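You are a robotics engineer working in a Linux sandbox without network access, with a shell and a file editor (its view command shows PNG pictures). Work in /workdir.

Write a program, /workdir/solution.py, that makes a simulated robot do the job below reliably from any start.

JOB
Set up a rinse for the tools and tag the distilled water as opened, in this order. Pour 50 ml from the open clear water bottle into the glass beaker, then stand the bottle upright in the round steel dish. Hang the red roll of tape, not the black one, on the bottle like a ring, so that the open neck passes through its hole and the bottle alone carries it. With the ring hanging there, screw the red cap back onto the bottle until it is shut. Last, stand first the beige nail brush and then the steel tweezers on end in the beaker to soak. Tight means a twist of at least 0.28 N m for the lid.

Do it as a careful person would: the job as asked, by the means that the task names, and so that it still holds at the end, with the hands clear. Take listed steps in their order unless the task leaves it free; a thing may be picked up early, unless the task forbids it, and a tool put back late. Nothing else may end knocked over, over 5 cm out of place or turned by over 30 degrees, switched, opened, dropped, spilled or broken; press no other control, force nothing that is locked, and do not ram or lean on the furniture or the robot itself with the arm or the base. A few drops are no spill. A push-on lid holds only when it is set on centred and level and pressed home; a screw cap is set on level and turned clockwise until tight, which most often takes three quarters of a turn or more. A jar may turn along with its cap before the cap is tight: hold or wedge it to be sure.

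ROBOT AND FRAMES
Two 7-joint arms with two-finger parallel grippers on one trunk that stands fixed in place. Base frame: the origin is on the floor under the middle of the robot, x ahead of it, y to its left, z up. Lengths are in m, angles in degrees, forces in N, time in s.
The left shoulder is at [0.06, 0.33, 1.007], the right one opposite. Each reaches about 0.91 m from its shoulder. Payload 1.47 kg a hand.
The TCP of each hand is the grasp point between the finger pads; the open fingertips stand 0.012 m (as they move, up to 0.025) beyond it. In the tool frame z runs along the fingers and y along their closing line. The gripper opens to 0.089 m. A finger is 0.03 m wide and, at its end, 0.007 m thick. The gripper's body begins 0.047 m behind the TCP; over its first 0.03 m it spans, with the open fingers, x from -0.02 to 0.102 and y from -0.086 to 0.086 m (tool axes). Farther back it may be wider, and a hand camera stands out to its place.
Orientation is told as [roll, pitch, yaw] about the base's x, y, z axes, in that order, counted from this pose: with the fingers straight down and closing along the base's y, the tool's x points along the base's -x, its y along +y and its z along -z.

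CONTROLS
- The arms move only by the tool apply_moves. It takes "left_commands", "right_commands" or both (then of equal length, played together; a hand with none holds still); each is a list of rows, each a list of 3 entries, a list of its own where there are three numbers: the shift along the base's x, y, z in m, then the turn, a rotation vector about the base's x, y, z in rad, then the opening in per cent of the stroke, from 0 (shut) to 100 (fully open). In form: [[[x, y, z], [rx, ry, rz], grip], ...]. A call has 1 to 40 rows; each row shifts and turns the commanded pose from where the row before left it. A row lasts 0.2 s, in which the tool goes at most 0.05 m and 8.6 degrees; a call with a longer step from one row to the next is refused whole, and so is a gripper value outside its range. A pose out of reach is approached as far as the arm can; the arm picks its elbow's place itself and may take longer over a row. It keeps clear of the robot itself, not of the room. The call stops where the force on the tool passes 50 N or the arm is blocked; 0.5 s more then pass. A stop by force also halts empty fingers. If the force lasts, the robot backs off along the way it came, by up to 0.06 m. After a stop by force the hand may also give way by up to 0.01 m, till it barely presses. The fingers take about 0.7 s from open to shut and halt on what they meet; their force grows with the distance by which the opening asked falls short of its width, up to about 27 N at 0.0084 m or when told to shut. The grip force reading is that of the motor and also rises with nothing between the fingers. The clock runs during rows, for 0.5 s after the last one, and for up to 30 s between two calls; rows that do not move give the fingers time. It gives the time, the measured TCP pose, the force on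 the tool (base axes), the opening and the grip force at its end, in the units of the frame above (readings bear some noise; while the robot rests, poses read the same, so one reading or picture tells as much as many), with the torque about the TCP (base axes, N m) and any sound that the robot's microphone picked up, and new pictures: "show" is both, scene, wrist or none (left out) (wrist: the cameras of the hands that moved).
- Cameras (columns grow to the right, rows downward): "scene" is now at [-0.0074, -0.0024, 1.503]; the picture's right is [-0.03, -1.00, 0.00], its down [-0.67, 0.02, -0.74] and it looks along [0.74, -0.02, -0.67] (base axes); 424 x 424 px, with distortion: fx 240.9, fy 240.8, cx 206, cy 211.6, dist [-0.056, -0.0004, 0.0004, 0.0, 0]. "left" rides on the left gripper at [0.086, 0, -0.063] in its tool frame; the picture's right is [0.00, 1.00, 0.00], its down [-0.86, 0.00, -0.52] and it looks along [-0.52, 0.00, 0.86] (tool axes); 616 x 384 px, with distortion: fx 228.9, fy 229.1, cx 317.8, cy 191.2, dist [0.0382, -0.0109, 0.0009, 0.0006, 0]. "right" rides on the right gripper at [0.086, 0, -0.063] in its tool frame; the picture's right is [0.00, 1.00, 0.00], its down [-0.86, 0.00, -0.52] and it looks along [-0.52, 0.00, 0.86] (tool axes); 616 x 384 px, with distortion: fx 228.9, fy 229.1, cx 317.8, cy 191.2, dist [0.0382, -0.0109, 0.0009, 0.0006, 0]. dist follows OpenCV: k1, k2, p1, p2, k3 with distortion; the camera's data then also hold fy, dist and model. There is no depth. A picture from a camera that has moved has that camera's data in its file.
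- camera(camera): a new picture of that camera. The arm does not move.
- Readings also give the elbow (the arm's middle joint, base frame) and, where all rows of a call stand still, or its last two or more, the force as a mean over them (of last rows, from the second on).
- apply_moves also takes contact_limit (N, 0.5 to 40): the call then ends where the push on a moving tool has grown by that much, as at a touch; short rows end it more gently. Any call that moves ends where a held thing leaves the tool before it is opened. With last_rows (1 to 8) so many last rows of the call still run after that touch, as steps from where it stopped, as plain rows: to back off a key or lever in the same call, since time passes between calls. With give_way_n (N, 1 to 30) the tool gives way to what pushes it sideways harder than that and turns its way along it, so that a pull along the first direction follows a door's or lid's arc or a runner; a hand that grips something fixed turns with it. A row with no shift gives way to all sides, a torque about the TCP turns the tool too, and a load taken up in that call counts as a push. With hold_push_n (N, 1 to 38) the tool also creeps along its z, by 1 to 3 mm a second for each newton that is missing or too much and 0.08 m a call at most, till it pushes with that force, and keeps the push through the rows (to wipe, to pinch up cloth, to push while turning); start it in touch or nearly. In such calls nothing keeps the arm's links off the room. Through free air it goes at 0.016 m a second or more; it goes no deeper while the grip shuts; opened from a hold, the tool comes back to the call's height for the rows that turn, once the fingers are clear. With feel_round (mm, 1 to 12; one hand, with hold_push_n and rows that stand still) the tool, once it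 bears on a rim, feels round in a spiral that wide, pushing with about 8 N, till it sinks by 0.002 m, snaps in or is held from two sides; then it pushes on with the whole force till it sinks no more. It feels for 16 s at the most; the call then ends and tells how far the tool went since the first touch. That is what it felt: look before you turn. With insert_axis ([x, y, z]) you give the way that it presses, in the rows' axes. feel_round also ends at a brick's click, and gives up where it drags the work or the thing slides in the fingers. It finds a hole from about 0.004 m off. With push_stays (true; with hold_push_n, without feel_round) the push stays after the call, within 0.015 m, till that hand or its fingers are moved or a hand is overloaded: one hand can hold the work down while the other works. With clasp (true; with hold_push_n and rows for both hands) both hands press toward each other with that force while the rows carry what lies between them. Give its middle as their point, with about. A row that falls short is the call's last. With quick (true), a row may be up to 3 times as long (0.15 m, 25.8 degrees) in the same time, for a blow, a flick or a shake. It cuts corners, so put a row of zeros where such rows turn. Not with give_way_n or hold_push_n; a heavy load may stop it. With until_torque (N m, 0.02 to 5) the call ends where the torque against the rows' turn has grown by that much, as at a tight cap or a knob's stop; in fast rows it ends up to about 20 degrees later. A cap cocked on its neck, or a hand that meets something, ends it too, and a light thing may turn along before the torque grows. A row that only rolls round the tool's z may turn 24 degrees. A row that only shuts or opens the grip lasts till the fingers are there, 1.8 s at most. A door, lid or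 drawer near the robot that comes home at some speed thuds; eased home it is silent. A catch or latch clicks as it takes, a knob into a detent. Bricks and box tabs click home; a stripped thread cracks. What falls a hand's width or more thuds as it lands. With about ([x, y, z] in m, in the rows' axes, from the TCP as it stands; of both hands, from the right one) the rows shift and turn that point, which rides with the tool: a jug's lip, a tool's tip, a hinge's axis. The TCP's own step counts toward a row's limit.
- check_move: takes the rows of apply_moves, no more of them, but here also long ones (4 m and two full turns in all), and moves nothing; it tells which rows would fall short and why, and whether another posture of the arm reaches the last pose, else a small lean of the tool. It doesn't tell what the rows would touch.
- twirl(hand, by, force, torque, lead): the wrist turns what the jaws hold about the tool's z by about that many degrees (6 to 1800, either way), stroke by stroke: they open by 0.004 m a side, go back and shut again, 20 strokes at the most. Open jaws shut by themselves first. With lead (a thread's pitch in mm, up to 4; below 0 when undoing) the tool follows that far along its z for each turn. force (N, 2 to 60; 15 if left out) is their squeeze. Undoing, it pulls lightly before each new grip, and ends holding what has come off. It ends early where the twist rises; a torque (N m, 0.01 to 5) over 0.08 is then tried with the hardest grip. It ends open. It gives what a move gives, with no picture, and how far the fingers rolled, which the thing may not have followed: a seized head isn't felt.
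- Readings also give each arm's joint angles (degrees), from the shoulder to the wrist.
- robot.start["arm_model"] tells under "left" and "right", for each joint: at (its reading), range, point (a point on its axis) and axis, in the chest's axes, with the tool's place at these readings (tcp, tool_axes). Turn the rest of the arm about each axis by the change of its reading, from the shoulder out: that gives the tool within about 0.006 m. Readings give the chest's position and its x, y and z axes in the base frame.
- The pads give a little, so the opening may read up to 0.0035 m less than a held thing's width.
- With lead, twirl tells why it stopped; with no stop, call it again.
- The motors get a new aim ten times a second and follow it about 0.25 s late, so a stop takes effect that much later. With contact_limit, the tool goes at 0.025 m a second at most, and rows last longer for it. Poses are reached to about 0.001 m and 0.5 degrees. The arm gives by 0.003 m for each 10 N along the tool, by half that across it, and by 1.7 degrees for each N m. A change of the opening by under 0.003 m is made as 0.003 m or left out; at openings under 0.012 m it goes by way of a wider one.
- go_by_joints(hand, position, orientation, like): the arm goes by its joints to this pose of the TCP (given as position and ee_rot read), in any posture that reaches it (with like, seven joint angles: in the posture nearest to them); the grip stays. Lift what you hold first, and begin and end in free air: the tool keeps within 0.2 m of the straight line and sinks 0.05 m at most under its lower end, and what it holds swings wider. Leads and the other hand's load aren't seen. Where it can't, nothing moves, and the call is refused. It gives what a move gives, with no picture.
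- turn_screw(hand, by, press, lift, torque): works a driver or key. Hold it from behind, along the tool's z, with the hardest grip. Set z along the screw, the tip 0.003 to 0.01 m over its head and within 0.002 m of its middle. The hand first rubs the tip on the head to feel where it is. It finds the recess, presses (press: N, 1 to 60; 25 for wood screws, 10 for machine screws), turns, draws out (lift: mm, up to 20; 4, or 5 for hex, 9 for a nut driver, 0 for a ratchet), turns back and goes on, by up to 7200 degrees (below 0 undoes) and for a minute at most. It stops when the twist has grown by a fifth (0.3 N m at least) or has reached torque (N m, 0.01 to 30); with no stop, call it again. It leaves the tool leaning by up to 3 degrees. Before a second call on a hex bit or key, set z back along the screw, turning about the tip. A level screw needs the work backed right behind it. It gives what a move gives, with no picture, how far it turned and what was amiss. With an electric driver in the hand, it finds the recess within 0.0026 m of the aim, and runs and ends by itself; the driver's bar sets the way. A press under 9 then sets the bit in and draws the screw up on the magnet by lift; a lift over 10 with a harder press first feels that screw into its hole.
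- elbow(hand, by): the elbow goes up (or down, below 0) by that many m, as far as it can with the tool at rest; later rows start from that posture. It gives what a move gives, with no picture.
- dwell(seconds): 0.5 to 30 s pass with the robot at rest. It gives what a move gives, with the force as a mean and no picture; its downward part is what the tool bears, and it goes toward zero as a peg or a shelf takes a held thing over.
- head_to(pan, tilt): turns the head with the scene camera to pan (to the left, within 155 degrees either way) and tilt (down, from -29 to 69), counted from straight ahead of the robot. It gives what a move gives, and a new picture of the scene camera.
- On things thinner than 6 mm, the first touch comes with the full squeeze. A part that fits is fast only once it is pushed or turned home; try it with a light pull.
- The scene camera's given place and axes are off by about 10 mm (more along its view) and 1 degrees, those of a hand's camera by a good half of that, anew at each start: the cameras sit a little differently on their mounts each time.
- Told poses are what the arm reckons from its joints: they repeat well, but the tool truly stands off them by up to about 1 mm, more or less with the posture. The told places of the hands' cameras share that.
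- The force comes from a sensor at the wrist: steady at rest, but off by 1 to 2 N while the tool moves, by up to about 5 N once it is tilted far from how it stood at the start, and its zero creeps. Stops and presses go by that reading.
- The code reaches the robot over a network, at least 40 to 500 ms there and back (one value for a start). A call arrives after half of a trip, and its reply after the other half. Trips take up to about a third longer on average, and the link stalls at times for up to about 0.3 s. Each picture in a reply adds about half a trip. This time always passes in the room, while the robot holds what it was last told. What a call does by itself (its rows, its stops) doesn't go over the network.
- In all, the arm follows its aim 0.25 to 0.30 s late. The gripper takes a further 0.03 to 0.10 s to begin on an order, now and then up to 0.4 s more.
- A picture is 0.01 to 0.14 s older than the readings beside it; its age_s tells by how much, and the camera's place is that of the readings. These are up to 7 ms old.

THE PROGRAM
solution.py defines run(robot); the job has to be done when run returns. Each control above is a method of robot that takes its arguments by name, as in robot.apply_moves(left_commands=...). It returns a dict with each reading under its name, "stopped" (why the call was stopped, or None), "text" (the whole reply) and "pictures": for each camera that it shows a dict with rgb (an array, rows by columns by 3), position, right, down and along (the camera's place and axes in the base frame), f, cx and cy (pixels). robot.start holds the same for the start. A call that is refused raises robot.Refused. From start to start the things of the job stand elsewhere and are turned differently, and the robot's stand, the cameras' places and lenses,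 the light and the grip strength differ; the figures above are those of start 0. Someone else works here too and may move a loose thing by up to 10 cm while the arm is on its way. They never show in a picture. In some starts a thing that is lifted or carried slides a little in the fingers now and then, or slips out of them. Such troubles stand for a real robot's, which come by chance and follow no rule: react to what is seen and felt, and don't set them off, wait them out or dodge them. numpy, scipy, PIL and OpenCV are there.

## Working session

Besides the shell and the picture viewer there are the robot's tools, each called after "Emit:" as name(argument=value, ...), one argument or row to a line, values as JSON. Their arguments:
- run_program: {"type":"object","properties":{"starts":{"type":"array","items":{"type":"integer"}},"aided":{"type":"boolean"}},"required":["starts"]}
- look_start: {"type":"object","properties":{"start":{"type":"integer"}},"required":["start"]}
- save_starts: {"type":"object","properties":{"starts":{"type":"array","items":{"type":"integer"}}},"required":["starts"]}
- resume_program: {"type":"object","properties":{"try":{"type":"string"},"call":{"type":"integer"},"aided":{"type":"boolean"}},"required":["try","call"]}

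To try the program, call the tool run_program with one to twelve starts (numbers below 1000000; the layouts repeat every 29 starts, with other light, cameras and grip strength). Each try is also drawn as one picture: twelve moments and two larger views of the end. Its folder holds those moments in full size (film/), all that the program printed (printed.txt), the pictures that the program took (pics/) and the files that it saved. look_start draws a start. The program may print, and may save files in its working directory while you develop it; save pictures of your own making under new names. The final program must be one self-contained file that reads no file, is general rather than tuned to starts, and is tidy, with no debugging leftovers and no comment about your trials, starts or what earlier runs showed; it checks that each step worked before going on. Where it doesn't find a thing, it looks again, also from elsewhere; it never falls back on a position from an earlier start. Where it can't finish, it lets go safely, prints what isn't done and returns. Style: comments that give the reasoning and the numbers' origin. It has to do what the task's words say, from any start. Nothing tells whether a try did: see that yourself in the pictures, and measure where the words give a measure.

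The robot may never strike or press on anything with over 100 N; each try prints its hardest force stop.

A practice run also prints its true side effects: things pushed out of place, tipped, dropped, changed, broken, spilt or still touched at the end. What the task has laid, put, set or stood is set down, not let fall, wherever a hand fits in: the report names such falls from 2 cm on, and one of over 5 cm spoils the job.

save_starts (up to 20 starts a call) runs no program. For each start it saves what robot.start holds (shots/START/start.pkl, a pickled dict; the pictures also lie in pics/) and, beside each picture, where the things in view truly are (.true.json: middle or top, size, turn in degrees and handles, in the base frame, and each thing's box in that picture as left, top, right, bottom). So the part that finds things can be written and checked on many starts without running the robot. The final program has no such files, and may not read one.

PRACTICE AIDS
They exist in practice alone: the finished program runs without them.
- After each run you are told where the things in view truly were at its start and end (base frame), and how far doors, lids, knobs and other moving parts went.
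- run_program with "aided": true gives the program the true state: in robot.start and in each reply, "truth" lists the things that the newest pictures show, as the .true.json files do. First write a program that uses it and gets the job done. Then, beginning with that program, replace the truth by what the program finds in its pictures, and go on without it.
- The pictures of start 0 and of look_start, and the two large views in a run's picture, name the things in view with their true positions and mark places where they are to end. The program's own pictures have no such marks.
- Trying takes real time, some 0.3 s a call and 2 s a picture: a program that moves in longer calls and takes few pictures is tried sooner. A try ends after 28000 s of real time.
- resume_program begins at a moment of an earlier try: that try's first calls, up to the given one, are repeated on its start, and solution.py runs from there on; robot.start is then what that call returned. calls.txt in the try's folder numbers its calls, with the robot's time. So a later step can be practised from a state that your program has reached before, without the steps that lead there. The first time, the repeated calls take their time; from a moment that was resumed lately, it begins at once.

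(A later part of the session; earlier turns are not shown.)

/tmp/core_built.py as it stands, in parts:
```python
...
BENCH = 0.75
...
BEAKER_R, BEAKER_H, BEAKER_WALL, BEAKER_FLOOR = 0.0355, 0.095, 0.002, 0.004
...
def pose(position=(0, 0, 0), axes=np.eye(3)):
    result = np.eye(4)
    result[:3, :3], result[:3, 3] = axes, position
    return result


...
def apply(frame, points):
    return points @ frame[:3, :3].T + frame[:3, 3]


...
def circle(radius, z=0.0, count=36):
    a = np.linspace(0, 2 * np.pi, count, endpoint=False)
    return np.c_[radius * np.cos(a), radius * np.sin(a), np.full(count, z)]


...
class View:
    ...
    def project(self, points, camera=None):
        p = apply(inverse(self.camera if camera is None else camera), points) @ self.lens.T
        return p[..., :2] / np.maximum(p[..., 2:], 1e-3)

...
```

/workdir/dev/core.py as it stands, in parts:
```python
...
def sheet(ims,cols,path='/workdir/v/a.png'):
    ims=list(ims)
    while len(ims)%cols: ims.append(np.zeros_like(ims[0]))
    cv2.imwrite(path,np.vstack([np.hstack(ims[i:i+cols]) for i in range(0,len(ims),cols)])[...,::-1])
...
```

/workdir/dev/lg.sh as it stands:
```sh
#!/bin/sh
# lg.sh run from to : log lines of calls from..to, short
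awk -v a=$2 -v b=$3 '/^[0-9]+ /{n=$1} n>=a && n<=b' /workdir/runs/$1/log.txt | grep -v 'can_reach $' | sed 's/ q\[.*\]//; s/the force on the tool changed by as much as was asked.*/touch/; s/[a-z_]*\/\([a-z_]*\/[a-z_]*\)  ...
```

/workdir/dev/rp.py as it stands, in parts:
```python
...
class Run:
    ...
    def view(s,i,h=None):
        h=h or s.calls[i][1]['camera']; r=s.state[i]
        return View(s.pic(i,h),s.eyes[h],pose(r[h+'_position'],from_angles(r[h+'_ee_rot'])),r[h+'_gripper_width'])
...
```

View /workdir/runs/012_start204/film.png

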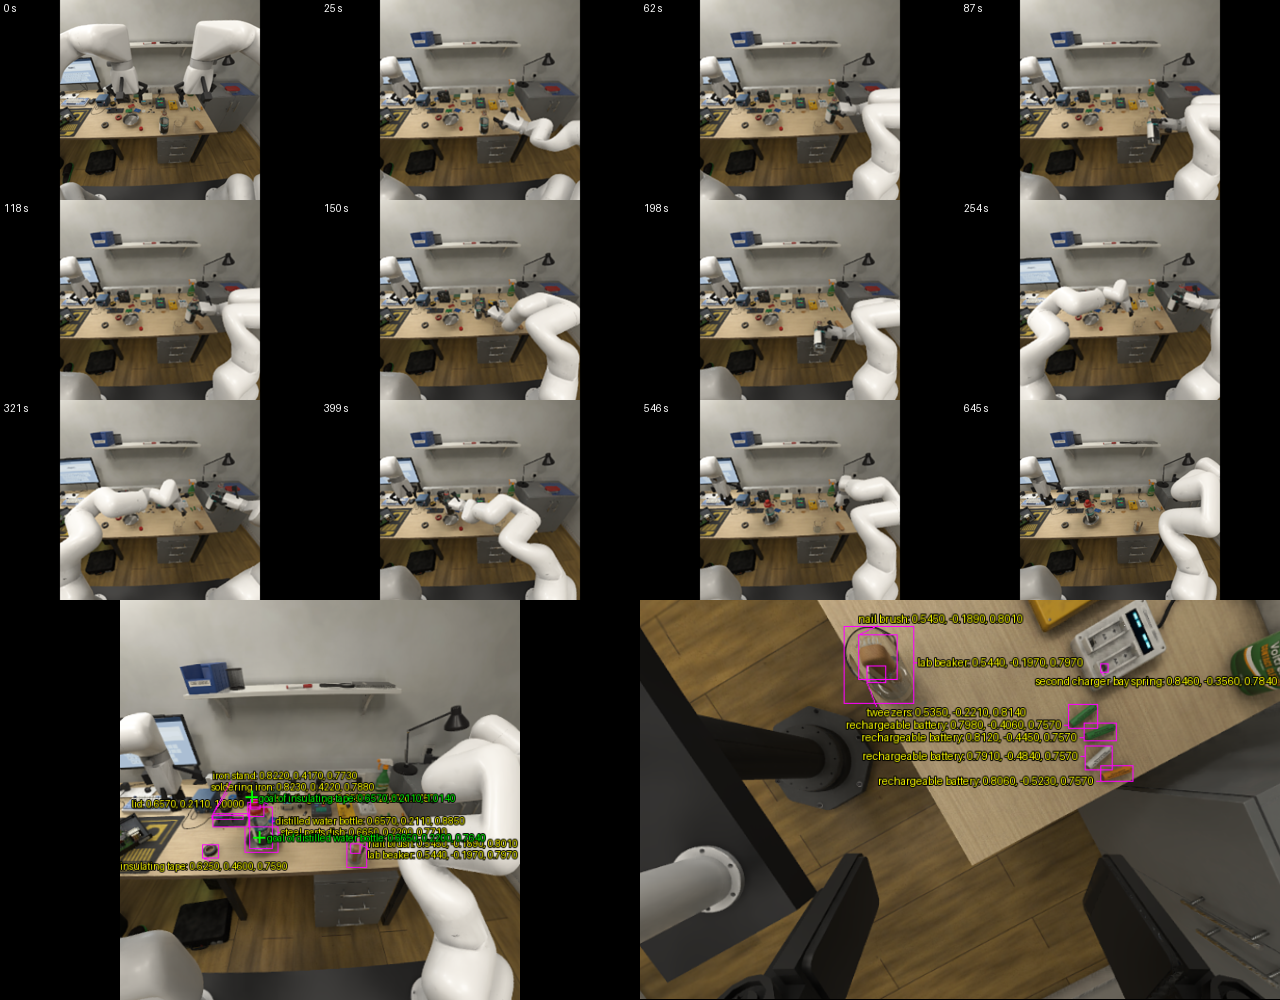

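```bash
cd /workdir; cat dev/core.py dev/rp.py; cat src/b_camera.py | sed -n 1,175p
```

```text
import glob,os,sys,pickle,time,json
_src=''.join(open(f).read() for f in sorted(glob.glob('/workdir/src/*.py')))
open('/tmp/core_built.py','w').write(_src)
sys.path.insert(0,'/tmp')
from core_built import *
import core_built as C
np.set_printoptions(precision=2,suppress=True,linewidth=180)
def tr(rep):
    t=rep['truth']
    return t['things'] if isinstance(t,dict) else t
def mkviews(L,eyes=None):
    eyes=eyes or {h:Eye() for h in HANDS}
    return [View(r['pictures'][h],eyes[h],pose(r[h+'_position'],from_angles(r[h+'_ee_rot'])),r[h+'_gripper_width']) for r in L for h in HANDS],eyes
def survey_views(f):
    L=pickle.load(open(f,'rb')); V,eyes=mkviews(L); cal=pickle.load(open('/workdir/dev/cal2.pkl','rb'))
    key=[k for k in cal if k.split('/')[-2]==f.split('/')[-2]][0]
    for h in HANDS: eyes[h].mount,eyes[h].wood=cal[key][h]
    return L,V
NAMES={BOTTLE:'distilled water bottle',BEAKER:'beaker',DISH:'parts dish',TAPE:'insulating tape',CAP:'lid',NAIL_BRUSH:'nail brush',STEEL_TWEEZERS:'tweezers'}
def overlay(v,kind,p,size=260,pad=1.5,label=''):
    B=np.vstack([apply(p,o.body) for o in kind.outlines])
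    uv=np.clip(v.project(B[apply(inverse(v.camera),B)[:,2]>0.015]),0,v.size)
    if not len(uv) or np.ptp(uv,axis=0).max()<3: return np.zeros((size,size,3),np.uint8)
    c=(uv.min(0)+uv.max(0))/2; r=np.ptp(uv,axis=0).max()/2*pad; s=size/(2*r)
    M=np.array([[s,0,size/2-s*c[0]],[0,s,size/2-s*c[1]]]); im=cv2.warpAffine(v.rgb,M,(size,size),flags=cv2.INTER_CUBIC)
    for o in kind.outlines:
        for q in np.clip(silhouette(v,apply(p,o.body))[1],-999,1999): cv2.circle(im,tuple(((q@M[:,:2].T+M[:,2])*16).astype(int)),12,(0,255,0),-1,cv2.LINE_AA,4)
    cv2.putText(im,label,(2,12),0,0.4,(255,255,0)); return im
def sheet(ims,cols,path='/workdir/v/a.png'):
    ims=list(ims)
    while len(ims)%cols: ims.append(np.zeros_like(ims[0]))
    cv2.imwrite(path,np.vstack([np.hstack(ims[i:i+cols]) for i in range(0,len(ims),cols)])[...,::-1])
def true_pose(T,k,near=None):
    tt=[t for t in T if t['name']==NAMES[k] and (k is not TAPE or t['size'][0]>0.058)]
    if not tt: return None
    t=tt[0]; return pose([*t.get('centre',t.get('top'))[:2],BENCH],turn(UP,t['yaw']))
from core import *
class Run:
    def __init__(s,d):
        s.d=d=d if d.startswith('/') else '/workdir/runs/'+d; s.calls=pickle.load(open(d+'/calls.pkl','rb')); s.eyes={h:Eye() for h in HANDS}; s.state=[]; cur={}
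        for n,a,r in s.calls:
            if isinstance(r,dict): cur={**cur,**r}
            s.state.append(cur)
        try: cal=pickle.load(open(d+'/cal.pkl','rb'))
        except FileNotFoundError:
            V=[s.view(i,h) for i in range(5) for h in HANDS]; calibrate(V); learn_wood(V); cal={h:(e.mount,e.wood) for h,e in s.eyes.items()}; pickle.dump(cal,open(d+'/cal.pkl','wb'))
        for h in HANDS: s.eyes[h].mount,s.eyes[h].wood=cal[h]
    def file(s,i,h):
        idx=[j for j,c in enumerate(s.calls) if isinstance(c[2],dict) and h in (c[2].get('pictures') or {})]
        F=sorted(glob.glob(f'{s.d}/pics/*_{h}.png')); assert len(F)==len(idx),(len(F),len(idx)); return F[idx.index(i)]
    def pic(s,i,h): return dict(s.calls[i][2]['pictures'][h],rgb=cv2.imread(s.file(i,h))[...,::-1].copy())
    def view(s,i,h=None):
        h=h or s.calls[i][1]['camera']; r=s.state[i]
        return View(s.pic(i,h),s.eyes[h],pose(r[h+'_position'],from_angles(r[h+'_ee_rot'])),r[h+'_gripper_width'])
    def looks(s): return [i for i,c in enumerate(s.calls) if c[0]=='camera']
    def truth(s,i,k):
        tt=[t for t in tr(s.calls[i][2]) if t['name']==NAMES[k] and not(k is TAPE and t['yaw']==-90.0)]
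        return tt[0] if tt else None
    def place(s,i,k):
        t=s.truth(i,k)
        if t is None: return None
        if k in (BEAKER,DISH): return pose([*t['top'][:2],BENCH])
        return pose(np.array(t['centre'])-[0,0,t['size'][2]/2],turn(UP,t['yaw']*k.long))

# ------------------------------------------------------------------------------------- cameras

class Eye:
    """What is learnt about one hand camera: how it really sits, and how it shows the bench."""

    def __init__(self):
        self.mount = np.eye(4)
        self.wood = np.ones(3, np.float32)


class View:
    """One undistorted picture of a hand camera, with the tool's pose when it was taken."""

    def __init__(self, picture, eye, tool, width):
        self.eye, self.tool, self.width = eye, tool, width
        self.lens = np.array([[picture['f'], 0, picture['cx']],
                              [0, picture['fy'], picture['cy']], [0, 0, 1.0]])
        self.told = pose(picture['position'],
                         np.column_stack([picture[k] for k in ('right', 'down', 'along')]))
        self.size = picture['rgb'].shape[1::-1]
        maps = cv2.initUndistortRectifyMap(self.lens, np.array(picture['dist'], float), None,
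                                           self.lens, self.size, cv2.CV_32FC1)
        self.rgb = cv2.remap(picture['rgb'], *maps, cv2.INTER_CUBIC, None, cv2.BORDER_REPLICATE)
        self.covered = cv2.remap(np.ones(self.size[::-1], np.float32), *maps, cv2.INTER_LINEAR)

    @property
    def camera(self):
        return self.told @ self.eye.mount

    def project(self, points, camera=None):
        p = apply(inverse(self.camera if camera is None else camera), points) @ self.lens.T
        return p[..., :2] / np.maximum(p[..., 2:], 1e-3)

    def rays(self, pixels):
        """Directions in the camera's own axes."""
        return np.c_[pixels, np.ones(len(pixels))] @ np.linalg.inv(self.lens).T

    def without(self, bodies):
        """This view, less what the bodies cover. Each is the hull of spheres (x, y, z, radius)."""
        ball = np.vstack([np.roll(circle(1.08, count=12), k, 1) for k in range(3)])
        other = copy.copy(self)
        other.clear = self.clear.copy()
        for spheres in bodies:
            points = (spheres[:, None, :3] + (spheres[:, None, 3:] + 0.003) * ball).reshape(-1, 3)
            points = points[apply(inverse(self.camera), points)[:, 2] > 0.01]
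            if len(points):
                cv2.fillConvexPoly(other.clear, cv2.convexHull(self.project(points).astype(np.int32)), 0)
        return other

    @cached_property
    def clear(self):
        """1 where the picture shows the room, 0 on the hand's own fingers."""
        mask = self.covered.copy()
        tip, inner = tip_reach(self.width), self.width / 2
        plate = [[x, y, z] for x in (-0.016, 0.016) for y in (inner - 0.001, inner + 0.014)
                 for z in (tip - 0.002, tip - 0.05)]
        link = [[x, y, z] for x in (-0.012, 0.016)
                for y, z in ((inner - 0.004, tip - 0.045), (inner + 0.016, tip - 0.04),
                             (0.06 + 0.6 * inner, tip - 0.075), (inner - 0.004, tip - 0.07))]
        for part in (plate, link):
            for side in (1, -1):
                pixels = self.project(apply(self.tool, np.array(part) * [1, side, 1]))
                cv2.fillConvexPoly(mask, cv2.convexHull(pixels.astype(np.int32)), 0)
        return mask

    # Colours are divided by that of the bench, which cancels the camera's cast: bare wood then
    # has equal channels in light and in shadow.
    @cached_property
    def colour(self):
        return cv2.GaussianBlur(self.rgb.astype(np.float32), (0, 0), 0.7) / self.eye.wood

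    @cached_property
    def grey(self):
        return self.colour.mean(2)

    @cached_property
    def redness(self):
        r, g = self.colour[..., 0], self.colour[..., 1]
        return (r - g) / (r + g + 0.1)

    @cached_property
    def yellowness(self):
        g, b = self.colour[..., 1], self.colour[..., 2]
        return (g - b) / (g + b + 0.1)

    @cached_property
    def red_level(self):
        """Unlike the ratio above this is linear, so a blurred edge stays in its place."""
        return self.colour[..., 0] - self.colour[..., 1]

    @cached_property
    def warm_level(self):
        return self.colour[..., 0] - self.colour[..., 2]

    @cached_property
    def shade(self):
        """Lower than the wood's both where steel is dark and where it glints, white as it is."""
        return self.colour[..., 0] + self.warm_level

    @cached_property
    def thin_dark(self):
        """By what share a line of up to 9 px is darker than its surroundings."""
        around = cv2.morphologyEx(self.grey, cv2.MORPH_CLOSE,
                                  cv2.getStructuringElement(cv2.MORPH_ELLIPSE, (9, 9)))
        return (around - self.grey) / (around + 0.05)


def sample(image, pixels):
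    pixels = pixels.astype(np.float32).reshape(len(pixels), -1, 2)
    return cv2.remap(image, pixels, None, cv2.INTER_LINEAR)


def edge_offsets(image, pixels, normals, reach, scale=None):
    """How far along each normal the image falls most steeply (in px), and by how much."""
    steps = np.arange(-reach - 1.5, reach + 1.6, 0.5)
    profile = sample(image, pixels[:, None] + steps[:, None] * normals[:, None])
    fall = profile[:, :-4] - profile[:, 4:]
    return peak_offsets(fall, steps[2:-2], reach)


def line_offsets(image, pixels, normals, reach, scale):
    """How far along each normal a dark line of 2 mm lies (in px), and by what share it is darker."""
    steps = np.arange(-reach - 0.5, reach + 0.6, 0.5)
    half = 0.001 * scale[:, None]

    def profile(aside):
        return sample(image, pixels[:, None] + (steps + aside)[..., None] * normals[:, None])

    middle = (profile(-0.6 * half) + profile(0 * half) + profile(0.6 * half)) / 3
    beside = np.array([profile(side * (1.3 * half + 2.5)) for side in (1, -1)])
    darker = (beside.min(0) + beside.mean(0) - 2 * middle) / (beside.sum(0) + 0.1)
    # The lens spreads a line over some 3 px, so a thinner one looks paler than it is.
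    return peak_offsets(darker * np.clip(1.5 / half, 1, 2.5), steps, reach)


def peak_offsets(response, steps, reach):
    """The best local peak of each row, nearer ones preferred, to a fraction of a step."""
    before, middle, after = response[:, :-2], response[:, 1:-1], response[:, 2:]
    peaks = np.where((middle >= before) & (middle > after), middle, 0)
    best = np.argmax(peaks * (1 - 0.5 * (steps[1:-1] / reach) ** 2), 1)
    rows = np.arange(len(best))
    a, b, c = before[rows, best], middle[rows, best], after[rows, best]
    fraction = np.clip(0.5 * (a - c) / np.minimum(a - 2 * b + c, -1e-9), -0.5, 0.5)
    return steps[1:-1][best] + fraction * (steps[1] - steps[0]), peaks[rows, best]


def gauss_newton(residuals, x, spread):
    """One least-squares step. Both the residuals and x / spread count as unit normal errors."""
    r = residuals(x)
    slopes = np.stack([(residuals(x + 0.01 * d) - r) / 0.01 for d in np.diag(spread)], 1)
    return x - spread * np.linalg.solve(slopes.T @ slopes + np.eye(len(x)),
                                        slopes.T @ r + x / spread)


def match_features(views):
    """Points of the bench seen in several views: each sighting's point, view and ray."""
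    sift = cv2.SIFT_create(1500, contrastThreshold=0.02, enable_precise_upscale=True)
    rays, codes = [], []
    for view in views:
        keys, code = sift.detectAndCompute(cv2.cvtColor(view.rgb, cv2.COLOR_RGB2GRAY), None)
        sharp = np.array([k.size < 12 for k in keys])
        rays.append(view.rays(np.array([k.pt for k in keys]))[sharp])
        codes.append(np.sqrt(code / code.sum(1, keepdims=True))[sharp])
    first = np.cumsum([0] + [len(r) for r in rays])
    pairs = []
    for i, one in enumerate(views):
        for j, other in enumerate(views[:i]):
            likeness = codes[i] @ codes[j].T
            b, best = likeness.argmax(1), likeness.max(1)
            mutual = likeness.argmax(0)[b] == np.arange(len(b))
            likeness[np.arange(len(b)), b] = -1
            a = np.nonzero(mutual & (1 - best < 0.64 * (1 - likeness.max(1))))[0]   # ratio 0.8
            b = b[a]
            # Keep the pairs whose rays meet near the bench, within twice the cameras' error.
```

```bash
cd /workdir/dev; export OMP_NUM_THREADS=1 OPENBLAS_NUM_THREADS=1; cat > t32.py <<'E'
from rp import *
R=Run('012_start204'); ims=[]
p=pose([.542,-.197,BENCH])
for i in (29,31,37,40):
    v=R.view(i); im=v.rgb.copy()
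    for q in v.project(apply(p,circle(.0351,BEAKER_H))): cv2.circle(im,tuple((q*16).astype(int)),10,(0,255,0),-1,cv2.LINE_AA,4)
    ims.append(im)
sheet(ims,2)
E
python3 t32.py; cd ..; W=170 dev/lg.sh 012_start204 130 175 | grep -v weigh
```

```text
130 0.0 persist/pour/watch/look left
      TRUE bottle (418.0,-181.0,880.0) -> (554.0,-448.0,1078.0) yaw -55.0 tilt 1
      cand beaker [0.69, 0.25, 0.24]
      fit beaker 0.61 at (542.4,-197.6,845.0) lean 0.0 d(0.4,0.4,-0.0) err (0.4,-0.6,-0.0)
132 254.0 persist/pour/where/go/move l (578.6,-104.5,950.8) x^104.1 w88.8 F[0.0,0.3,0.2]
133 0.0 persist/pour/watch/look left
      cand beaker [0.65, 0.24, 0.22]
      fit beaker 0.77 at (542.1,-197.2,845.0) lean 0.0 d(0.1,0.8,-0.0) err (0.1,-0.2,-0.0)?
135 258.6 persist/pour/go/move l (560.6,440.6,1099.7) x^104.1 w88.8 F[0.1,-0.1,0.2]
137 261.3 persist/go/move r (540.1,-269.6,1017.9) x^0.3 w68.8 F[0.4,-1.3,-3.5]
138 265.0 pour/move r (459.1,-255.3,949.9) x^70.1 w68.8 F[0.5,-1.0,-3.2]
139 0.0 pour/look right
      TRUE bottle (554.0,-448.0,1078.0) -> (438.0,-262.0,943.0) yaw -48.0 tilt 70
      fit bottle 0.93 at (436.2,-259.6,941.8) lean 70.0 d(1.0,-0.2,0.3) err (-1.8,2.4,-1.2)
      fit bottle 0.93 at (436.6,-258.0,941.7) lean 70.0 d(1.6,3.0,0.3) err (-1.4,4.0,-1.3)
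      fit beaker 0.88 at (540.6,-196.2,845.0) lean 0.0 d(-1.5,0.9,-0.0) err (-1.4,0.8,-0.0)?
140 269.3 pour/move r (441.3,-171.2,880.7) x^89.1 w68.8 F[0.6,-1.1,-3.2]
141 0.0 pour/look right
      TRUE bottle (438.0,-262.0,943.0) -> (419.0,-177.0,880.0) yaw -96.0 tilt 89
      fit bottle 0.89 at (416.2,-174.9,880.1) lean 89.0 d(-0.7,0.3,-0.0) err (-2.8,2.1,0.1)
      fit bottle 0.92 at (416.7,-172.8,880.0) lean 89.0 d(0.1,4.4,-0.1) err (-2.3,4.2,-0.0)
      fit beaker 0.23 at (540.8,-197.5,845.0) lean 0.0 d(0.2,-1.3,-0.0) err (-1.2,-0.5,-0.0)?
      cand beaker [0.08, 0.08, 0.04]
>>> pour 50 ml into the beaker: the beaker is not where it was
142 276.0 persist/back_out/move r (540.1,-268.7,1018.1) x^0.1 w68.8 F[0.9,-1.0,-3.3]
144 279.5 persist/recover/go/move r (711.5,-32.8,995.0) x^0.4 w68.8 F[0.5,-1.2,-3.5]
145 281.1 persist/put_down/move r (712.2,-32.6,935.9) x^0.3 w68.8 F[0.5,-1.1,-2.8]
146 284.6 persist/put_down/touch r (712.3,-32.3,893.3) x^0.2 w68.8 F[0.8,-0.8,-1.3] STOP stopped in row 14 (right hand): touch
147 285.9 persist/recover/release/move r (712.4,-32.3,893.2) x^0.2 w88.8 F[0.5,-1.0,-0.9]
148 288.2 persist/recover/back_out/move r (681.9,-138.8,1023.3) x^0.2 w88.8 F[0.3,-1.2,-1.0]
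150 289.6 persist/pour/take_bottle/go/move r (678.9,-143.7,1019.8) x^0.3 w88.8 F[0.7,-1.2,-0.8]
151 0.0 persist/pour/reach_for/look right
      TRUE bottle (419.0,-177.0,880.0) -> (711.0,-41.0,871.0) yaw -31.0 tilt 0
      fit bottle 0.83 at (711.8,-40.2,871.5) lean 0.2 d(1.4,-0.1,0.0) err (0.8,0.8,0.5)
      fit bottle 0.83 at (711.8,-40.2,871.5) lean 0.2 d(0.0,-0.0,0.0) err (0.8,0.8,0.5)
152 291.6 persist/pour/reach_for/move r (686.8,-127.7,930.6) x^0.5 w88.8 F[0.4,-1.2,-0.9]
153 0.0 persist/pour/reach_for/look right
      fit bottle 0.76 at (711.7,-40.6,871.5) lean 0.2 d(-0.1,-0.4,0.0) err (0.7,0.4,0.5)
      fit bottle 0.76 at (711.7,-40.6,871.5) lean 0.2 d(0.0,0.0,0.0) err (0.7,0.4,0.5)
      fit dish 0.84 at (666.6,219.6,770.0) lean 0.0 d(2.8,-0.0,0.0) err (1.6,-0.4,-0.0)
154 293.1 persist/pour/reach_for/move r (695.8,-98.2,890.1) x^0.3 w88.8 F[0.5,-1.2,-0.9]
155 0.0 persist/pour/reach_for/look right
      fit bottle 0.90 at (711.8,-40.8,871.5) lean 0.2 d(0.1,-0.2,0.0) err (0.8,0.2,0.5)
      fit bottle 0.90 at (711.8,-40.8,871.5) lean 0.2 d(-0.0,-0.0,-0.0) err (0.8,0.2,0.5)
      fit dish 0.81 at (666.7,219.0,770.0) lean 0.0 d(2.9,-0.6,-0.0) err (1.7,-1.0,-0.0)
156 296.8 persist/pour/reach_for/touch r (711.2,-40.0,890.0) x^0.5 w88.8 F[0.5,-1.1,-1.0]
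161 303.0 persist/pour/take_bottle/seize/move r (711.2,-40.5,890.2) x^0.4 w68.8 F[0.4,-1.4,-0.9]
162 305.5 persist/pour/take_bottle/back_out/move r (711.3,-40.8,1009.9) x^0.4 w69.1 F[0.6,-1.1,-3.2]
163 0.0 persist/pour/lift/look right
      TRUE bottle (711.0,-41.0,871.0) -> (712.0,-39.0,988.0) yaw -31.0 tilt 3
      fit bottle 0.71 at (715.2,-33.4,990.4) lean 0.3 d(3.2,7.8,-0.8) err (3.2,5.6,2.4)
      fit bottle 0.75 at (715.2,-37.5,989.7) lean 3.6 d(1.2,-3.5,-1.2) err (3.2,1.5,1.7)
169 314.5 persist/pour/where/go/move r (559.5,-439.7,1100.5) x^0.4 w69.1 F[0.0,-0.9,-3.0]
171 320.7 persist/pour/where/go/move l (534.2,-184.5,997.1) x^65.0 w88.8 F[0.3,0.3,0.3]
172 0.0 persist/pour/watch/look left
      TRUE bottle (712.0,-39.0,988.0) -> (561.0,-439.0,1078.0) yaw -61.0 tilt 3
      cand beaker [0.68, 0.24, 0.22]
      fit beaker 0.63 at (542.7,-197.4,845.0) lean 0.0 d(0.7,0.6,-0.0) err (0.7,-0.4,-0.0)
174 326.6 persist/pour/where/go/move l (525.2,-154.6,950.2) x^103.8 w88.8 F[0.2,-0.3,-0.1]
175 0.0 persist/pour/watch/look left
      cand beaker [0.64, 0.22, 0.22]
      fit beaker 0.76 at (542.0,-197.0,845.0) lean 0.0 d(-0.0,1.0,-0.0) err (-0.0,0.0,-0.0)?
```

View /workdir/v/a.png

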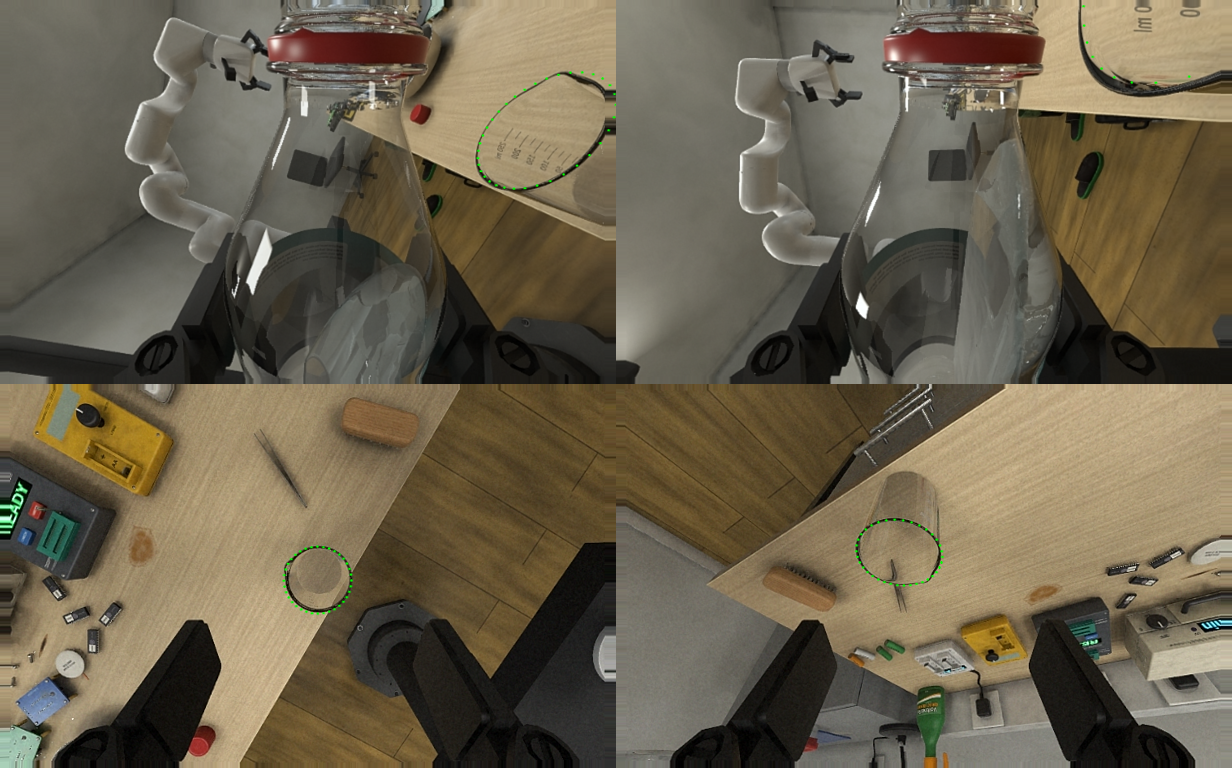

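```bash
cd /workdir; W=170 dev/lg.sh 012_start204 228 330 | grep -v weigh
```

```text
228 403.5 persist/stand_bottle/set_in_dish/go/move l (661.2,219.5,1149.1) x^64.8 w88.8 F[0.7,0.4,0.2]
229 0.0 persist/stand_bottle/watch/look left
      TRUE bottle (414.0,-185.0,882.0) -> (653.0,203.0,987.0) yaw -45.0 tilt 2
      fit dish 0.97 at (664.5,219.7,770.0) lean 0.0 d(0.7,0.1,0.0) err (-0.5,-0.3,-0.0)
230 0.0 persist/set_in_dish/look right
      fit bottle 0.35 at (662.3,228.5,982.8) lean 0.2 d(-1.4,9.8,-3.5) err (9.3,25.5,-4.2)
      fit bottle 0.51 at (665.7,228.9,984.9) lean 7.3 d(9.8,24.0,-0.5) err (12.7,25.9,-2.1)
231 405.5 persist/set_in_dish/move r (657.4,209.9,947.0) x^0.5 w68.8 F[0.3,-0.9,-2.6]
232 0.0 persist/set_in_dish/look left
      TRUE bottle (653.0,203.0,987.0) -> (654.0,203.0,926.0) yaw -45.0 tilt 3
      fit dish 1.00 at (664.7,220.1,770.0) lean 0.0 d(0.2,0.4,-0.0) err (-0.3,0.1,-0.0)
233 0.0 persist/set_in_dish/look right
      fit bottle 0.28 at (667.2,226.0,924.4) lean 0.2 d(2.5,6.9,-0.9) err (13.2,23.0,-1.6)
      fit bottle 0.22 at (666.9,223.0,924.3) lean 4.7 d(-2.6,-4.3,-0.6) err (12.9,20.0,-1.7)
234 409.2 persist/set_in_dish/touch r (657.7,210.6,908.0) x^0.3 w68.8 F[0.0,-1.0,-0.9] STOP stopped in row 13 (right hand): touch
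235 411.1 persist/stand_bottle/set_in_dish/release/move r (656.7,211.6,907.9) x^0.3 w88.8 F[0.1,-0.8,-0.9]
236 413.2 persist/stand_bottle/set_in_dish/back_out/move r (592.2,97.4,908.1) x^0.3 w88.8 F[0.0,-1.0,-1.2]
237 0.0 persist/verify/look right
      TRUE bottle (654.0,203.0,926.0) -> (657.0,209.0,885.0) yaw -45.0 tilt 0
238 0.0 persist/stand_bottle/seen/look left
      fit bottle 0.35 at (660.6,216.2,885.5) lean 0.0 d(-4.6,-4.1,-0.0) err (3.6,7.2,0.5)
      cand bottle [0.4, 0.28, 0.19]
      fit bottle 0.78 at (657.5,208.2,885.5) lean 0.0 d(0.3,-0.1,-0.0) err (0.5,-0.8,0.5)
      fit bottle 0.30 at (622.2,137.0,885.5) lean 0.0 d(-1.0,0.7,0.0) err (-34.8,-72.0,0.5)
      fit bottle 0.16 at (674.3,241.8,885.5) lean 0.0 d(-0.8,-2.5,-0.0) err (17.3,32.8,0.5)
240 418.1 persist/hang_tape/take/reach_for/go/move r (560.9,-439.1,1099.6) x^0.4 w88.8 F[0.3,-0.7,-0.8]
242 421.8 persist/hang_tape/take/go/move l (715.4,354.0,905.9) x^90.1 w88.8 F[0.7,0.3,0.3]
243 0.0 persist/hang_tape/reach_for/look left
      fit red tape 0.97 at (715.8,354.1,759.5) lean 0.0 d(0.8,0.0,0.0) err (-0.2,-1.9,0.5)
      fit bottle 0.00 at (657.5,208.2,885.5) lean 0.0 d(0.0,0.0,0.0) err (0.5,-0.8,0.5)
      cand bottle [0.0, 0.0, 0.0]
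      fit dish 0.62 at (664.9,218.9,770.0) lean 0.0 d(0.2,-1.2,-0.0) err (-0.1,-1.1,-0.0)
244 423.8 persist/hang_tape/reach_for/move l (715.7,353.3,810.3) x^90.1 w88.8 F[0.4,-0.2,0.1]
245 0.0 persist/hang_tape/reach_for/look left
      fit red tape 0.99 at (716.3,354.6,759.5) lean 0.0 d(0.4,0.5,-0.0) err (0.3,-1.4,0.5)
      fit bottle 0.00 at (657.5,208.2,885.5) lean 0.0 d(0.0,0.0,0.0) err (0.5,-0.8,0.5)
      cand bottle [0.0, 0.0, 0.0]
      fit dish 1.00 at (666.1,220.0,770.0) lean 0.0 d(1.4,-0.1,-0.0) err (1.1,0.0,-0.0)
246 426.4 persist/hang_tape/reach_for/touch l (716.3,354.6,775.8) x^90.1 w88.8 F[0.5,-0.2,0.2]
247 428.2 persist/hang_tape/take/seize/move l (716.5,354.9,775.8) x^89.7 w61.6 F[0.1,0.4,-0.1]
248 430.3 persist/hang_tape/take/back_out/move l (716.3,354.5,895.8) x^89.7 w61.6 F[0.3,0.0,-0.3]
249 0.0 persist/hang_tape/lift/look left
      TRUE red tape (716.0,356.0,759.0) -> (717.0,356.0,880.0) yaw 99.0 tilt 0
      fit red tape 0.99 at (717.5,355.1,879.2) lean 0.0 d(1.4,0.9,-0.3) err (0.5,-0.9,-0.8)
      fit red tape 0.99 at (717.5,355.2,879.2) lean 0.1 d(1.4,1.0,-0.3) err (0.5,-0.8,-0.8)
251 437.0 persist/hang_tape/go/move l (622.1,245.0,1072.8) x^90.0 w61.2 F[0.0,0.3,-0.6]
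252 0.0 hang_tape/look left
      TRUE red tape (717.0,356.0,880.0) -> (623.0,245.0,1057.0) yaw -24.0 tilt 0
      fit red tape 1.00 at (622.8,243.3,1056.0) lean 0.3 d(0.8,-0.4,-0.2) err (-0.2,-1.7,-1.0)
      fit red tape 1.00 at (622.8,243.3,1056.0) lean 0.2 d(0.8,-0.5,-0.2) err (-0.2,-1.7,-1.0)
      fit bottle 0.48 at (655.9,208.0,885.5) lean 0.0 d(-1.6,-0.2,0.0) err (-1.1,-1.0,0.5)
      cand bottle [0.02, 0.01, 0.0]
253 438.9 persist/lower_on_neck/move l (655.4,209.5,1043.4) x^89.6 w61.2 F[-0.1,0.2,-0.3]
254 0.0 persist/lower_on_neck/look left
      TRUE red tape (623.0,245.0,1057.0) -> (656.0,209.0,1026.0) yaw -25.0 tilt 0
      fit red tape 0.99 at (656.0,207.5,1025.7) lean 0.3 d(-0.2,-0.3,-0.9) err (0.0,-1.5,-0.3)
      fit red tape 0.99 at (656.0,207.5,1025.7) lean 0.3 d(-0.2,-0.3,-0.8) err (0.0,-1.5,-0.3)
255 440.2 persist/lower_on_neck/move l (655.6,211.2,1037.8) x^89.6 w61.2 F[0.2,0.0,-0.5]
256 446.3 persist/lower_on_neck/touch l (655.4,210.2,992.0) x^89.6 w61.2 F[0.0,0.3,0.4] STOP stopped in row 27 (left hand): touch
257 447.4 persist/hang_tape/release/move l (655.6,211.3,992.2) x^89.6 w88.8 F[0.3,0.3,0.6]
258 449.6 persist/hang_tape/back_out/move l (619.2,245.8,1074.3) x^89.8 w88.8 F[0.6,0.1,-0.2]
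259 0.0 persist/verify/look left
      TRUE red tape (656.0,209.0,1026.0) -> (656.0,210.0,976.0) yaw -25.0 tilt 1
      fit red tape 1.00 at (655.6,208.9,975.5) lean 0.0 d(-0.3,0.9,-0.0) err (-0.4,-1.1,-0.5)
261 454.2 persist/screw_cap/take/go/move l (569.6,117.5,912.0) x^90.2 w60.0 F[0.4,0.6,-0.2]
262 0.0 persist/screw_cap/reach_for/look left
      fit cap 0.97 at (569.2,119.0,761.0) lean 0.0 d(-0.7,-0.2,0.0) err (-0.8,-1.0,0.0)
      fit bottle 0.31 at (654.1,207.9,885.5) lean 0.0 d(-1.5,-1.0,-0.0) err (-2.9,-2.1,0.5)
      cand bottle [0.0, 0.0, 0.0]
      fit beaker 0.00 at (540.2,-197.9,845.0) lean 0.0 d(0.0,0.0,0.0) err (-1.8,-0.9,-0.0)?
      cand beaker [0.0, 0.0, 0.0]
      fit dish 0.90 at (663.7,218.8,770.0) lean 0.0 d(-1.0,-1.3,-0.0) err (-1.3,-1.2,-0.0)
263 456.2 persist/screw_cap/reach_for/move l (569.9,119.6,818.7) x^90.2 w60.0 F[0.2,0.1,0.2]
264 0.0 persist/screw_cap/reach_for/look left
      fit cap 1.00 at (568.9,118.5,761.0) lean 0.0 d(-0.2,-0.5,-0.0) err (-1.1,-1.5,0.0)
      fit bottle 0.00 at (655.6,208.9,885.5) lean 0.0 d(0.0,0.0,0.0) err (-1.4,-1.1,0.5)
      cand bottle [0.0, 0.0, 0.0]
      fit beaker 0.00 at (540.2,-197.9,845.0) lean 0.0 d(0.0,0.0,0.0) err (-1.8,-0.9,-0.0)?
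      cand beaker [0.0, 0.0, 0.0]
      fit dish 0.73 at (664.1,218.1,770.0) lean 0.0 d(-0.6,-2.0,-0.0) err (-0.9,-1.9,-0.0)
265 459.0 persist/screw_cap/reach_for/touch l (568.4,119.5,783.6) x^89.7 w60.0 F[0.6,0.5,0.4]
266 460.8 persist/screw_cap/take/seize/move l (568.6,118.8,783.5) x^89.7 w34.3 F[0.6,0.0,-0.1]
267 462.8 persist/screw_cap/take/back_out/move l (568.5,119.3,903.9) x^89.7 w34.3 F[0.0,0.8,-0.1]
268 0.0 persist/screw_cap/lift/look left
      TRUE cap (570.0,120.0,761.0) -> (569.0,120.0,881.0) yaw -90.0 tilt 0
      fit cap 1.00 at (568.3,118.6,880.7) lean 0.0 d(-0.5,-0.4,-0.7) err (-0.7,-1.4,-0.3)
      fit cap 1.00 at (568.3,118.6,880.8) lean 1.1 d(-0.5,-0.6,-0.6) err (-0.7,-1.4,-0.2)
270 467.4 persist/screw_cap/go/move l (619.8,244.5,1081.2) x^89.7 w34.3 F[0.3,0.3,-0.1]
271 0.0 screw_cap/look left
      TRUE cap (569.0,120.0,881.0) -> (620.0,245.0,1059.0) yaw -45.0 tilt 0
      fit cap 0.96 at (619.7,243.2,1058.3) lean 0.1 d(-0.4,-0.7,0.3) err (-0.3,-1.8,-0.7)
      fit cap 0.96 at (619.7,243.2,1058.4) lean 0.3 d(-0.4,-0.8,0.4) err (-0.3,-1.8,-0.6)
      fit red tape 1.00 at (655.4,208.7,975.5) lean 0.0 d(-0.2,-0.2,0.0) err (-0.6,-1.3,-0.5)
273 471.9 persist/screw_cap/go/move r (590.9,97.0,903.9) x^0.0 w88.8 F[0.0,-0.9,-1.0]
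274 0.0 persist/hold_bottle/look left
      fit cap 0.94 at (619.5,242.8,1058.3) lean 0.1 d(-0.1,-0.2,-0.0) err (-0.5,-2.2,-0.7)
      fit cap 0.94 at (619.5,242.8,1058.3) lean 0.1 d(-0.1,-0.3,-0.0) err (-0.5,-2.2,-0.7)
      fit red tape 0.99 at (655.4,208.4,975.5) lean 0.0 d(-0.0,-0.3,0.0) err (-0.6,-1.6,-0.5)
275 473.6 persist/hold_bottle/move r (620.7,147.4,873.9) x^0.0 w88.8 F[-0.2,-1.1,-0.9]
276 477.6 persist/hold_bottle/touch r (654.9,208.5,874.4) x^0.0 w88.8 F[0.1,-1.3,-0.8]
277 479.2 persist/screw_cap/seize/move r (654.9,208.3,874.6) x^0.0 w68.8 F[0.1,-1.5,-0.8]
278 0.0 screw_cap/look left
      TRUE bottle (657.0,210.0,885.0) -> (656.0,211.0,886.0) yaw -45.0 tilt 0
      TRUE red tape (656.0,210.0,976.0) -> (655.0,212.0,975.0) yaw -18.0 tilt 8
      fit cap 0.94 at (619.5,242.7,1058.3) lean 0.1 d(-0.1,0.0,0.1) err (-0.5,-1.3,-0.7)
      fit cap 0.94 at (619.5,242.7,1058.3) lean 0.4 d(-0.1,-0.0,0.1) err (-0.5,-1.3,-0.7)
      fit red tape 0.86 at (653.6,210.5,975.5) lean 0.0 d(-1.8,2.2,-0.0) err (-1.4,-1.5,0.5)
279 481.0 persist/lower_on_neck/move l (654.0,212.4,1050.5) x^89.7 w34.3 F[0.4,0.3,0.2]
280 0.0 persist/lower_on_neck/look left
      TRUE cap (620.0,244.0,1059.0) -> (654.0,213.0,1027.0) yaw -45.0 tilt 0
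      fit cap 0.82 at (653.9,211.1,1027.2) lean 0.1 d(0.2,0.3,-0.5) err (-0.1,-1.9,0.2)
      fit cap 0.82 at (653.9,211.1,1027.2) lean 0.1 d(0.2,0.3,-0.5) err (-0.1,-1.9,0.2)
281 482.1 persist/lower_on_neck/move l (654.1,211.6,1045.4) x^89.7 w34.3 F[0.3,0.2,0.1]
282 484.0 persist/lower_on_neck/touch l (654.3,211.8,1040.5) x^89.7 w34.3 F[0.2,-0.1,0.5] STOP stopped in row 5 (left hand): touch
283 490.0 persist/screw_cap l (656.6,211.0,1025.2) x^89.7 w34.3 F[0.1,0.0,0.6] STOP stopped in row 2 (left hand): it sank and bears again, or is held from two sides; the 
284 517.1 screw_cap/tighten l (656.0,212.3,1022.4) x^89.8 w51.2 F[-0.2,0.2,0.1] rolled 258.0 strokes 4 STOP the twist at the wrist rose to the torque asked for
285 0.0 screw_cap/tighten left
      TRUE cap (654.0,213.0,1027.0) -> (657.0,211.0,1000.0) yaw 51.0 tilt 0
      fit cap 0.87 at (655.7,210.1,998.8) lean 1.3 d(2.0,-0.7,-0.2) err (-1.3,-0.9,-1.2)
286 518.4 persist/screw_cap/release/move l (656.0,212.3,1022.4) x^89.8 w60.4 F[-0.1,0.2,0.0]
287 520.5 persist/screw_cap/back_out/move l (654.1,212.4,1080.1) x^89.9 w60.4 F[0.3,-0.4,-0.4]
288 521.6 persist/release/move r (655.1,208.6,874.6) x^0.1 w88.8 F[-0.1,-0.9,-0.8]
289 524.1 persist/back_out/move r (590.4,96.8,904.0) x^0.0 w88.8 F[-0.1,-0.8,-0.6]
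291 526.7 persist/soak_brush/soak/take/reach_for/go/move l (559.8,441.1,1100.0) x^89.7 w60.4 F[0.2,0.0,0.2]
293 530.7 persist/soak_brush/soak/take/go/move r (481.3,-423.0,919.0) x^59.9 w60.0 F[-0.3,0.2,0.0]
294 0.0 persist/soak_brush/soak/reach_for/look right
      fit nail brush 1.00 at (568.4,-401.5,767.0) lean 0.0 d(-0.9,-2.2,0.0) err (-1.6,-2.5,-0.0)
      fit beaker 0.91 at (540.8,-202.6,845.0) lean 0.0 d(0.6,-4.7,-0.0) err (-1.2,-5.6,-0.0)
295 532.6 persist/soak_brush/soak/reach_for/move r (504.6,-419.5,826.0) x^59.9 w60.0 F[-0.4,0.1,0.1]
296 0.0 persist/soak_brush/soak/reach_for/look right
      fit nail brush 1.00 at (568.6,-401.2,767.0) lean 0.0 d(0.2,0.3,-0.0) err (-1.4,-2.2,-0.0)
      fit beaker 0.00 at (540.2,-197.9,845.0) lean 0.0 d(0.0,0.0,0.0) err (-1.8,-0.9,-0.0)
      cand beaker [0.05, 0.03, 0.02]
297 535.8 persist/soak_brush/soak/reach_for/touch r (523.7,-413.3,781.4) x^59.9 w60.0 F[-0.8,-0.1,0.1]
298 537.6 persist/soak_brush/soak/take/seize/move r (523.7,-413.4,781.5) x^59.9 w36.0 F[-0.8,0.0,0.2]
299 539.2 persist/soak_brush/soak/take/back_out/move r (522.9,-413.2,888.8) x^60.2 w0.0 F[-0.5,0.0,-0.2] STOP stopped in row 6 (right hand): the held thing left the tool;
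>>> stand the nail brush in the beaker: the nail brush slipped out of the fingers
300 540.3 persist/release/move r (522.9,-413.7,889.1) x^60.1 w19.9 F[-0.5,-0.1,0.0]
302 543.0 persist/soak_brush/soak/take/reach_for/where/go/move r (560.1,-413.1,996.4) x^65.0 w88.8 F[-0.2,-0.2,0.0]
303 0.0 persist/soak_brush/soak/take/reach_for/watch/look right
      TRUE nail brush (570.0,-399.0,767.0) -> (559.0,-404.0,767.0) yaw -166.0 tilt 0
      cand nail brush [0.68, 0.34, 0.27]
      fit nail brush 1.00 at (558.1,-405.6,767.0) lean 0.0 d(0.1,0.4,0.0) err (-0.9,-1.6,0.0)
      fit nail brush 0.42 at (586.9,-398.4,767.0) lean 0.0 d(-11.1,-0.4,0.0) err (27.9,5.6,0.0)
      fit nail brush 0.45 at (530.8,-412.5,767.0) lean 0.0 d(10.8,7.5,-0.0) err (-28.2,-8.5,-0.0)
305 546.5 persist/soak_brush/soak/take/go/move r (613.1,-391.5,926.6) x^98.0 w60.0 F[-0.2,0.3,0.2]
306 0.0 persist/soak_brush/soak/reach_for/look right
      fit nail brush 1.00 at (556.4,-406.8,767.0) lean 0.0 d(-1.7,-1.2,0.0) err (-2.6,-2.8,0.0)
      fit beaker 0.72 at (542.2,-201.6,845.0) lean 0.0 d(2.0,-3.7,-0.0) err (0.2,-4.6,-0.0)
307 548.4 persist/soak_brush/soak/reach_for/move r (604.9,-395.1,829.1) x^98.0 w60.0 F[-0.2,0.0,0.5]
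308 0.0 persist/soak_brush/soak/reach_for/look right
      fit nail brush 0.96 at (557.3,-406.7,767.0) lean 0.0 d(0.9,0.1,-0.0) err (-1.7,-2.7,-0.0)
      fit beaker 0.00 at (540.2,-197.9,845.0) lean 0.0 d(0.0,0.0,0.0) err (-1.8,-0.9,-0.0)
      cand beaker [0.06, 0.06, 0.03]
309 551.8 persist/soak_brush/soak/reach_for/touch r (599.5,-395.8,778.1) x^98.0 w60.0 F[-0.2,0.3,0.4]
310 553.6 persist/soak_brush/soak/take/seize/move r (599.6,-395.5,778.2) x^98.1 w36.0 F[-0.3,0.2,0.3]
311 555.7 persist/soak_brush/soak/take/back_out/move r (599.9,-396.4,898.8) x^98.1 w36.0 F[-0.2,0.0,-0.5]
312 0.0 persist/soak_brush/soak/lift/look right
      TRUE nail brush (559.0,-404.0,767.0) -> (558.0,-407.0,887.0) yaw -167.0 tilt 0
      fit nail brush 0.90 at (558.2,-409.0,886.3) lean 0.0 d(0.5,-1.4,-1.3) err (0.2,-2.0,-0.7)
      fit nail brush 0.89 at (558.6,-409.0,886.5) lean 0.2 d(1.0,-1.3,-1.1) err (0.6,-2.0,-0.5)
314 560.9 persist/soak_brush/go/move r (638.8,-314.6,954.8) x^7.8 w36.0 F[0.1,-1.0,-0.9]
315 0.0 persist/soak/look right
      TRUE nail brush (558.0,-407.0,887.0) -> (641.0,-303.0,912.0) yaw 158.0 tilt 90
      fit nail brush 1.00 at (641.3,-302.7,914.6) lean 90.3 d(-1.5,-0.3,3.3) err (0.3,0.3,2.6)
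      fit nail brush 1.00 at (641.2,-302.9,915.1) lean 90.5 d(-1.6,-0.5,3.9) err (0.2,0.1,3.1)
      fit beaker 0.79 at (543.0,-196.5,845.0) lean 0.0 d(2.8,1.4,-0.0) err (1.0,0.5,-0.0)?
316 563.4 persist/soak/move r (541.4,-203.0,950.9) x^8.3 w36.0 F[0.1,-1.1,-1.0]
317 0.0 persist/soak/look right
      TRUE nail brush (641.0,-303.0,912.0) -> (543.0,-192.0,908.0) yaw -177.0 tilt 90
      fit nail brush 1.00 at (543.5,-191.0,910.4) lean 89.8 d(-0.3,0.5,-0.1) err (0.5,1.0,2.4)
      fit nail brush 1.00 at (543.4,-191.4,911.4) lean 90.2 d(-0.5,0.1,0.9) err (0.4,0.6,3.4)
318 569.6 persist/soak/touch r (542.2,-202.6,858.0) x^8.3 w36.0 F[0.1,-0.9,-0.7] STOP stopped in row 27 (right hand): touch
319 570.5 persist/soak/move r (542.0,-203.0,858.7) x^8.3 w36.0 F[0.3,-1.0,-1.1]
320 571.6 persist/soak_brush/soak/release/move r (542.0,-202.8,858.8) x^7.8 w41.5 F[0.4,-1.0,-0.4]
321 573.8 persist/soak_brush/soak/back_out/move r (531.1,-262.1,927.2) x^8.4 w41.5 F[0.2,-0.8,-0.6]
323 576.8 persist/soak_brush/over_beaker/go/move r (543.1,-225.9,950.9) x^65.1 w88.3 F[-0.3,-0.4,0.0]
324 0.0 persist/soak_brush/watch/look right
      TRUE nail brush (543.0,-192.0,908.0) -> (545.0,-189.0,801.0) yaw -113.0 tilt 90
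325 0.0 persist/verify/look right
      fit beaker 0.56 at (543.6,-196.5,845.0) lean 0.0 d(0.6,0.1,-0.0) err (1.6,0.5,-0.0)?
      cand beaker [0.53, 0.21, 0.15]
      fit beaker 0.57 at (543.5,-199.0,845.0) lean 0.0 d(0.5,-0.5,-0.0) err (1.5,-2.0,-0.0)?
      fit nail brush 1.00 at (545.2,-189.6,801.5) lean 90.0 d(1.9,0.6,0.1) err (0.2,-0.6,0.5)
327 581.8 persist/soak_tweezers/soak/take/go/move r (627.7,-279.3,896.7) x^90.0 w30.4 F[-0.2,0.3,0.2]
328 0.0 persist/soak_tweezers/soak/reach_for/look right
      fit beaker 0.41 at (536.6,-195.0,845.0) lean 0.0 d(-6.9,1.5,0.0) err (-5.4,2.0,-0.0)?
      cand beaker [0.16, 0.13, 0.11]
329 583.8 persist/soak_tweezers/soak/reach_for/move r (626.8,-284.7,806.2) x^90.4 w30.4 F[-0.3,0.1,0.3]
330 0.0 persist/soak_tweezers/soak/reach_for/look right
      fit beaker 0.00 at (543.6,-196.5,845.0) lean 0.0 d(0.0,0.0,0.0) err (1.6,0.5,-0.0)?
      cand beaker [0.03, 0.01, 0.0]
```

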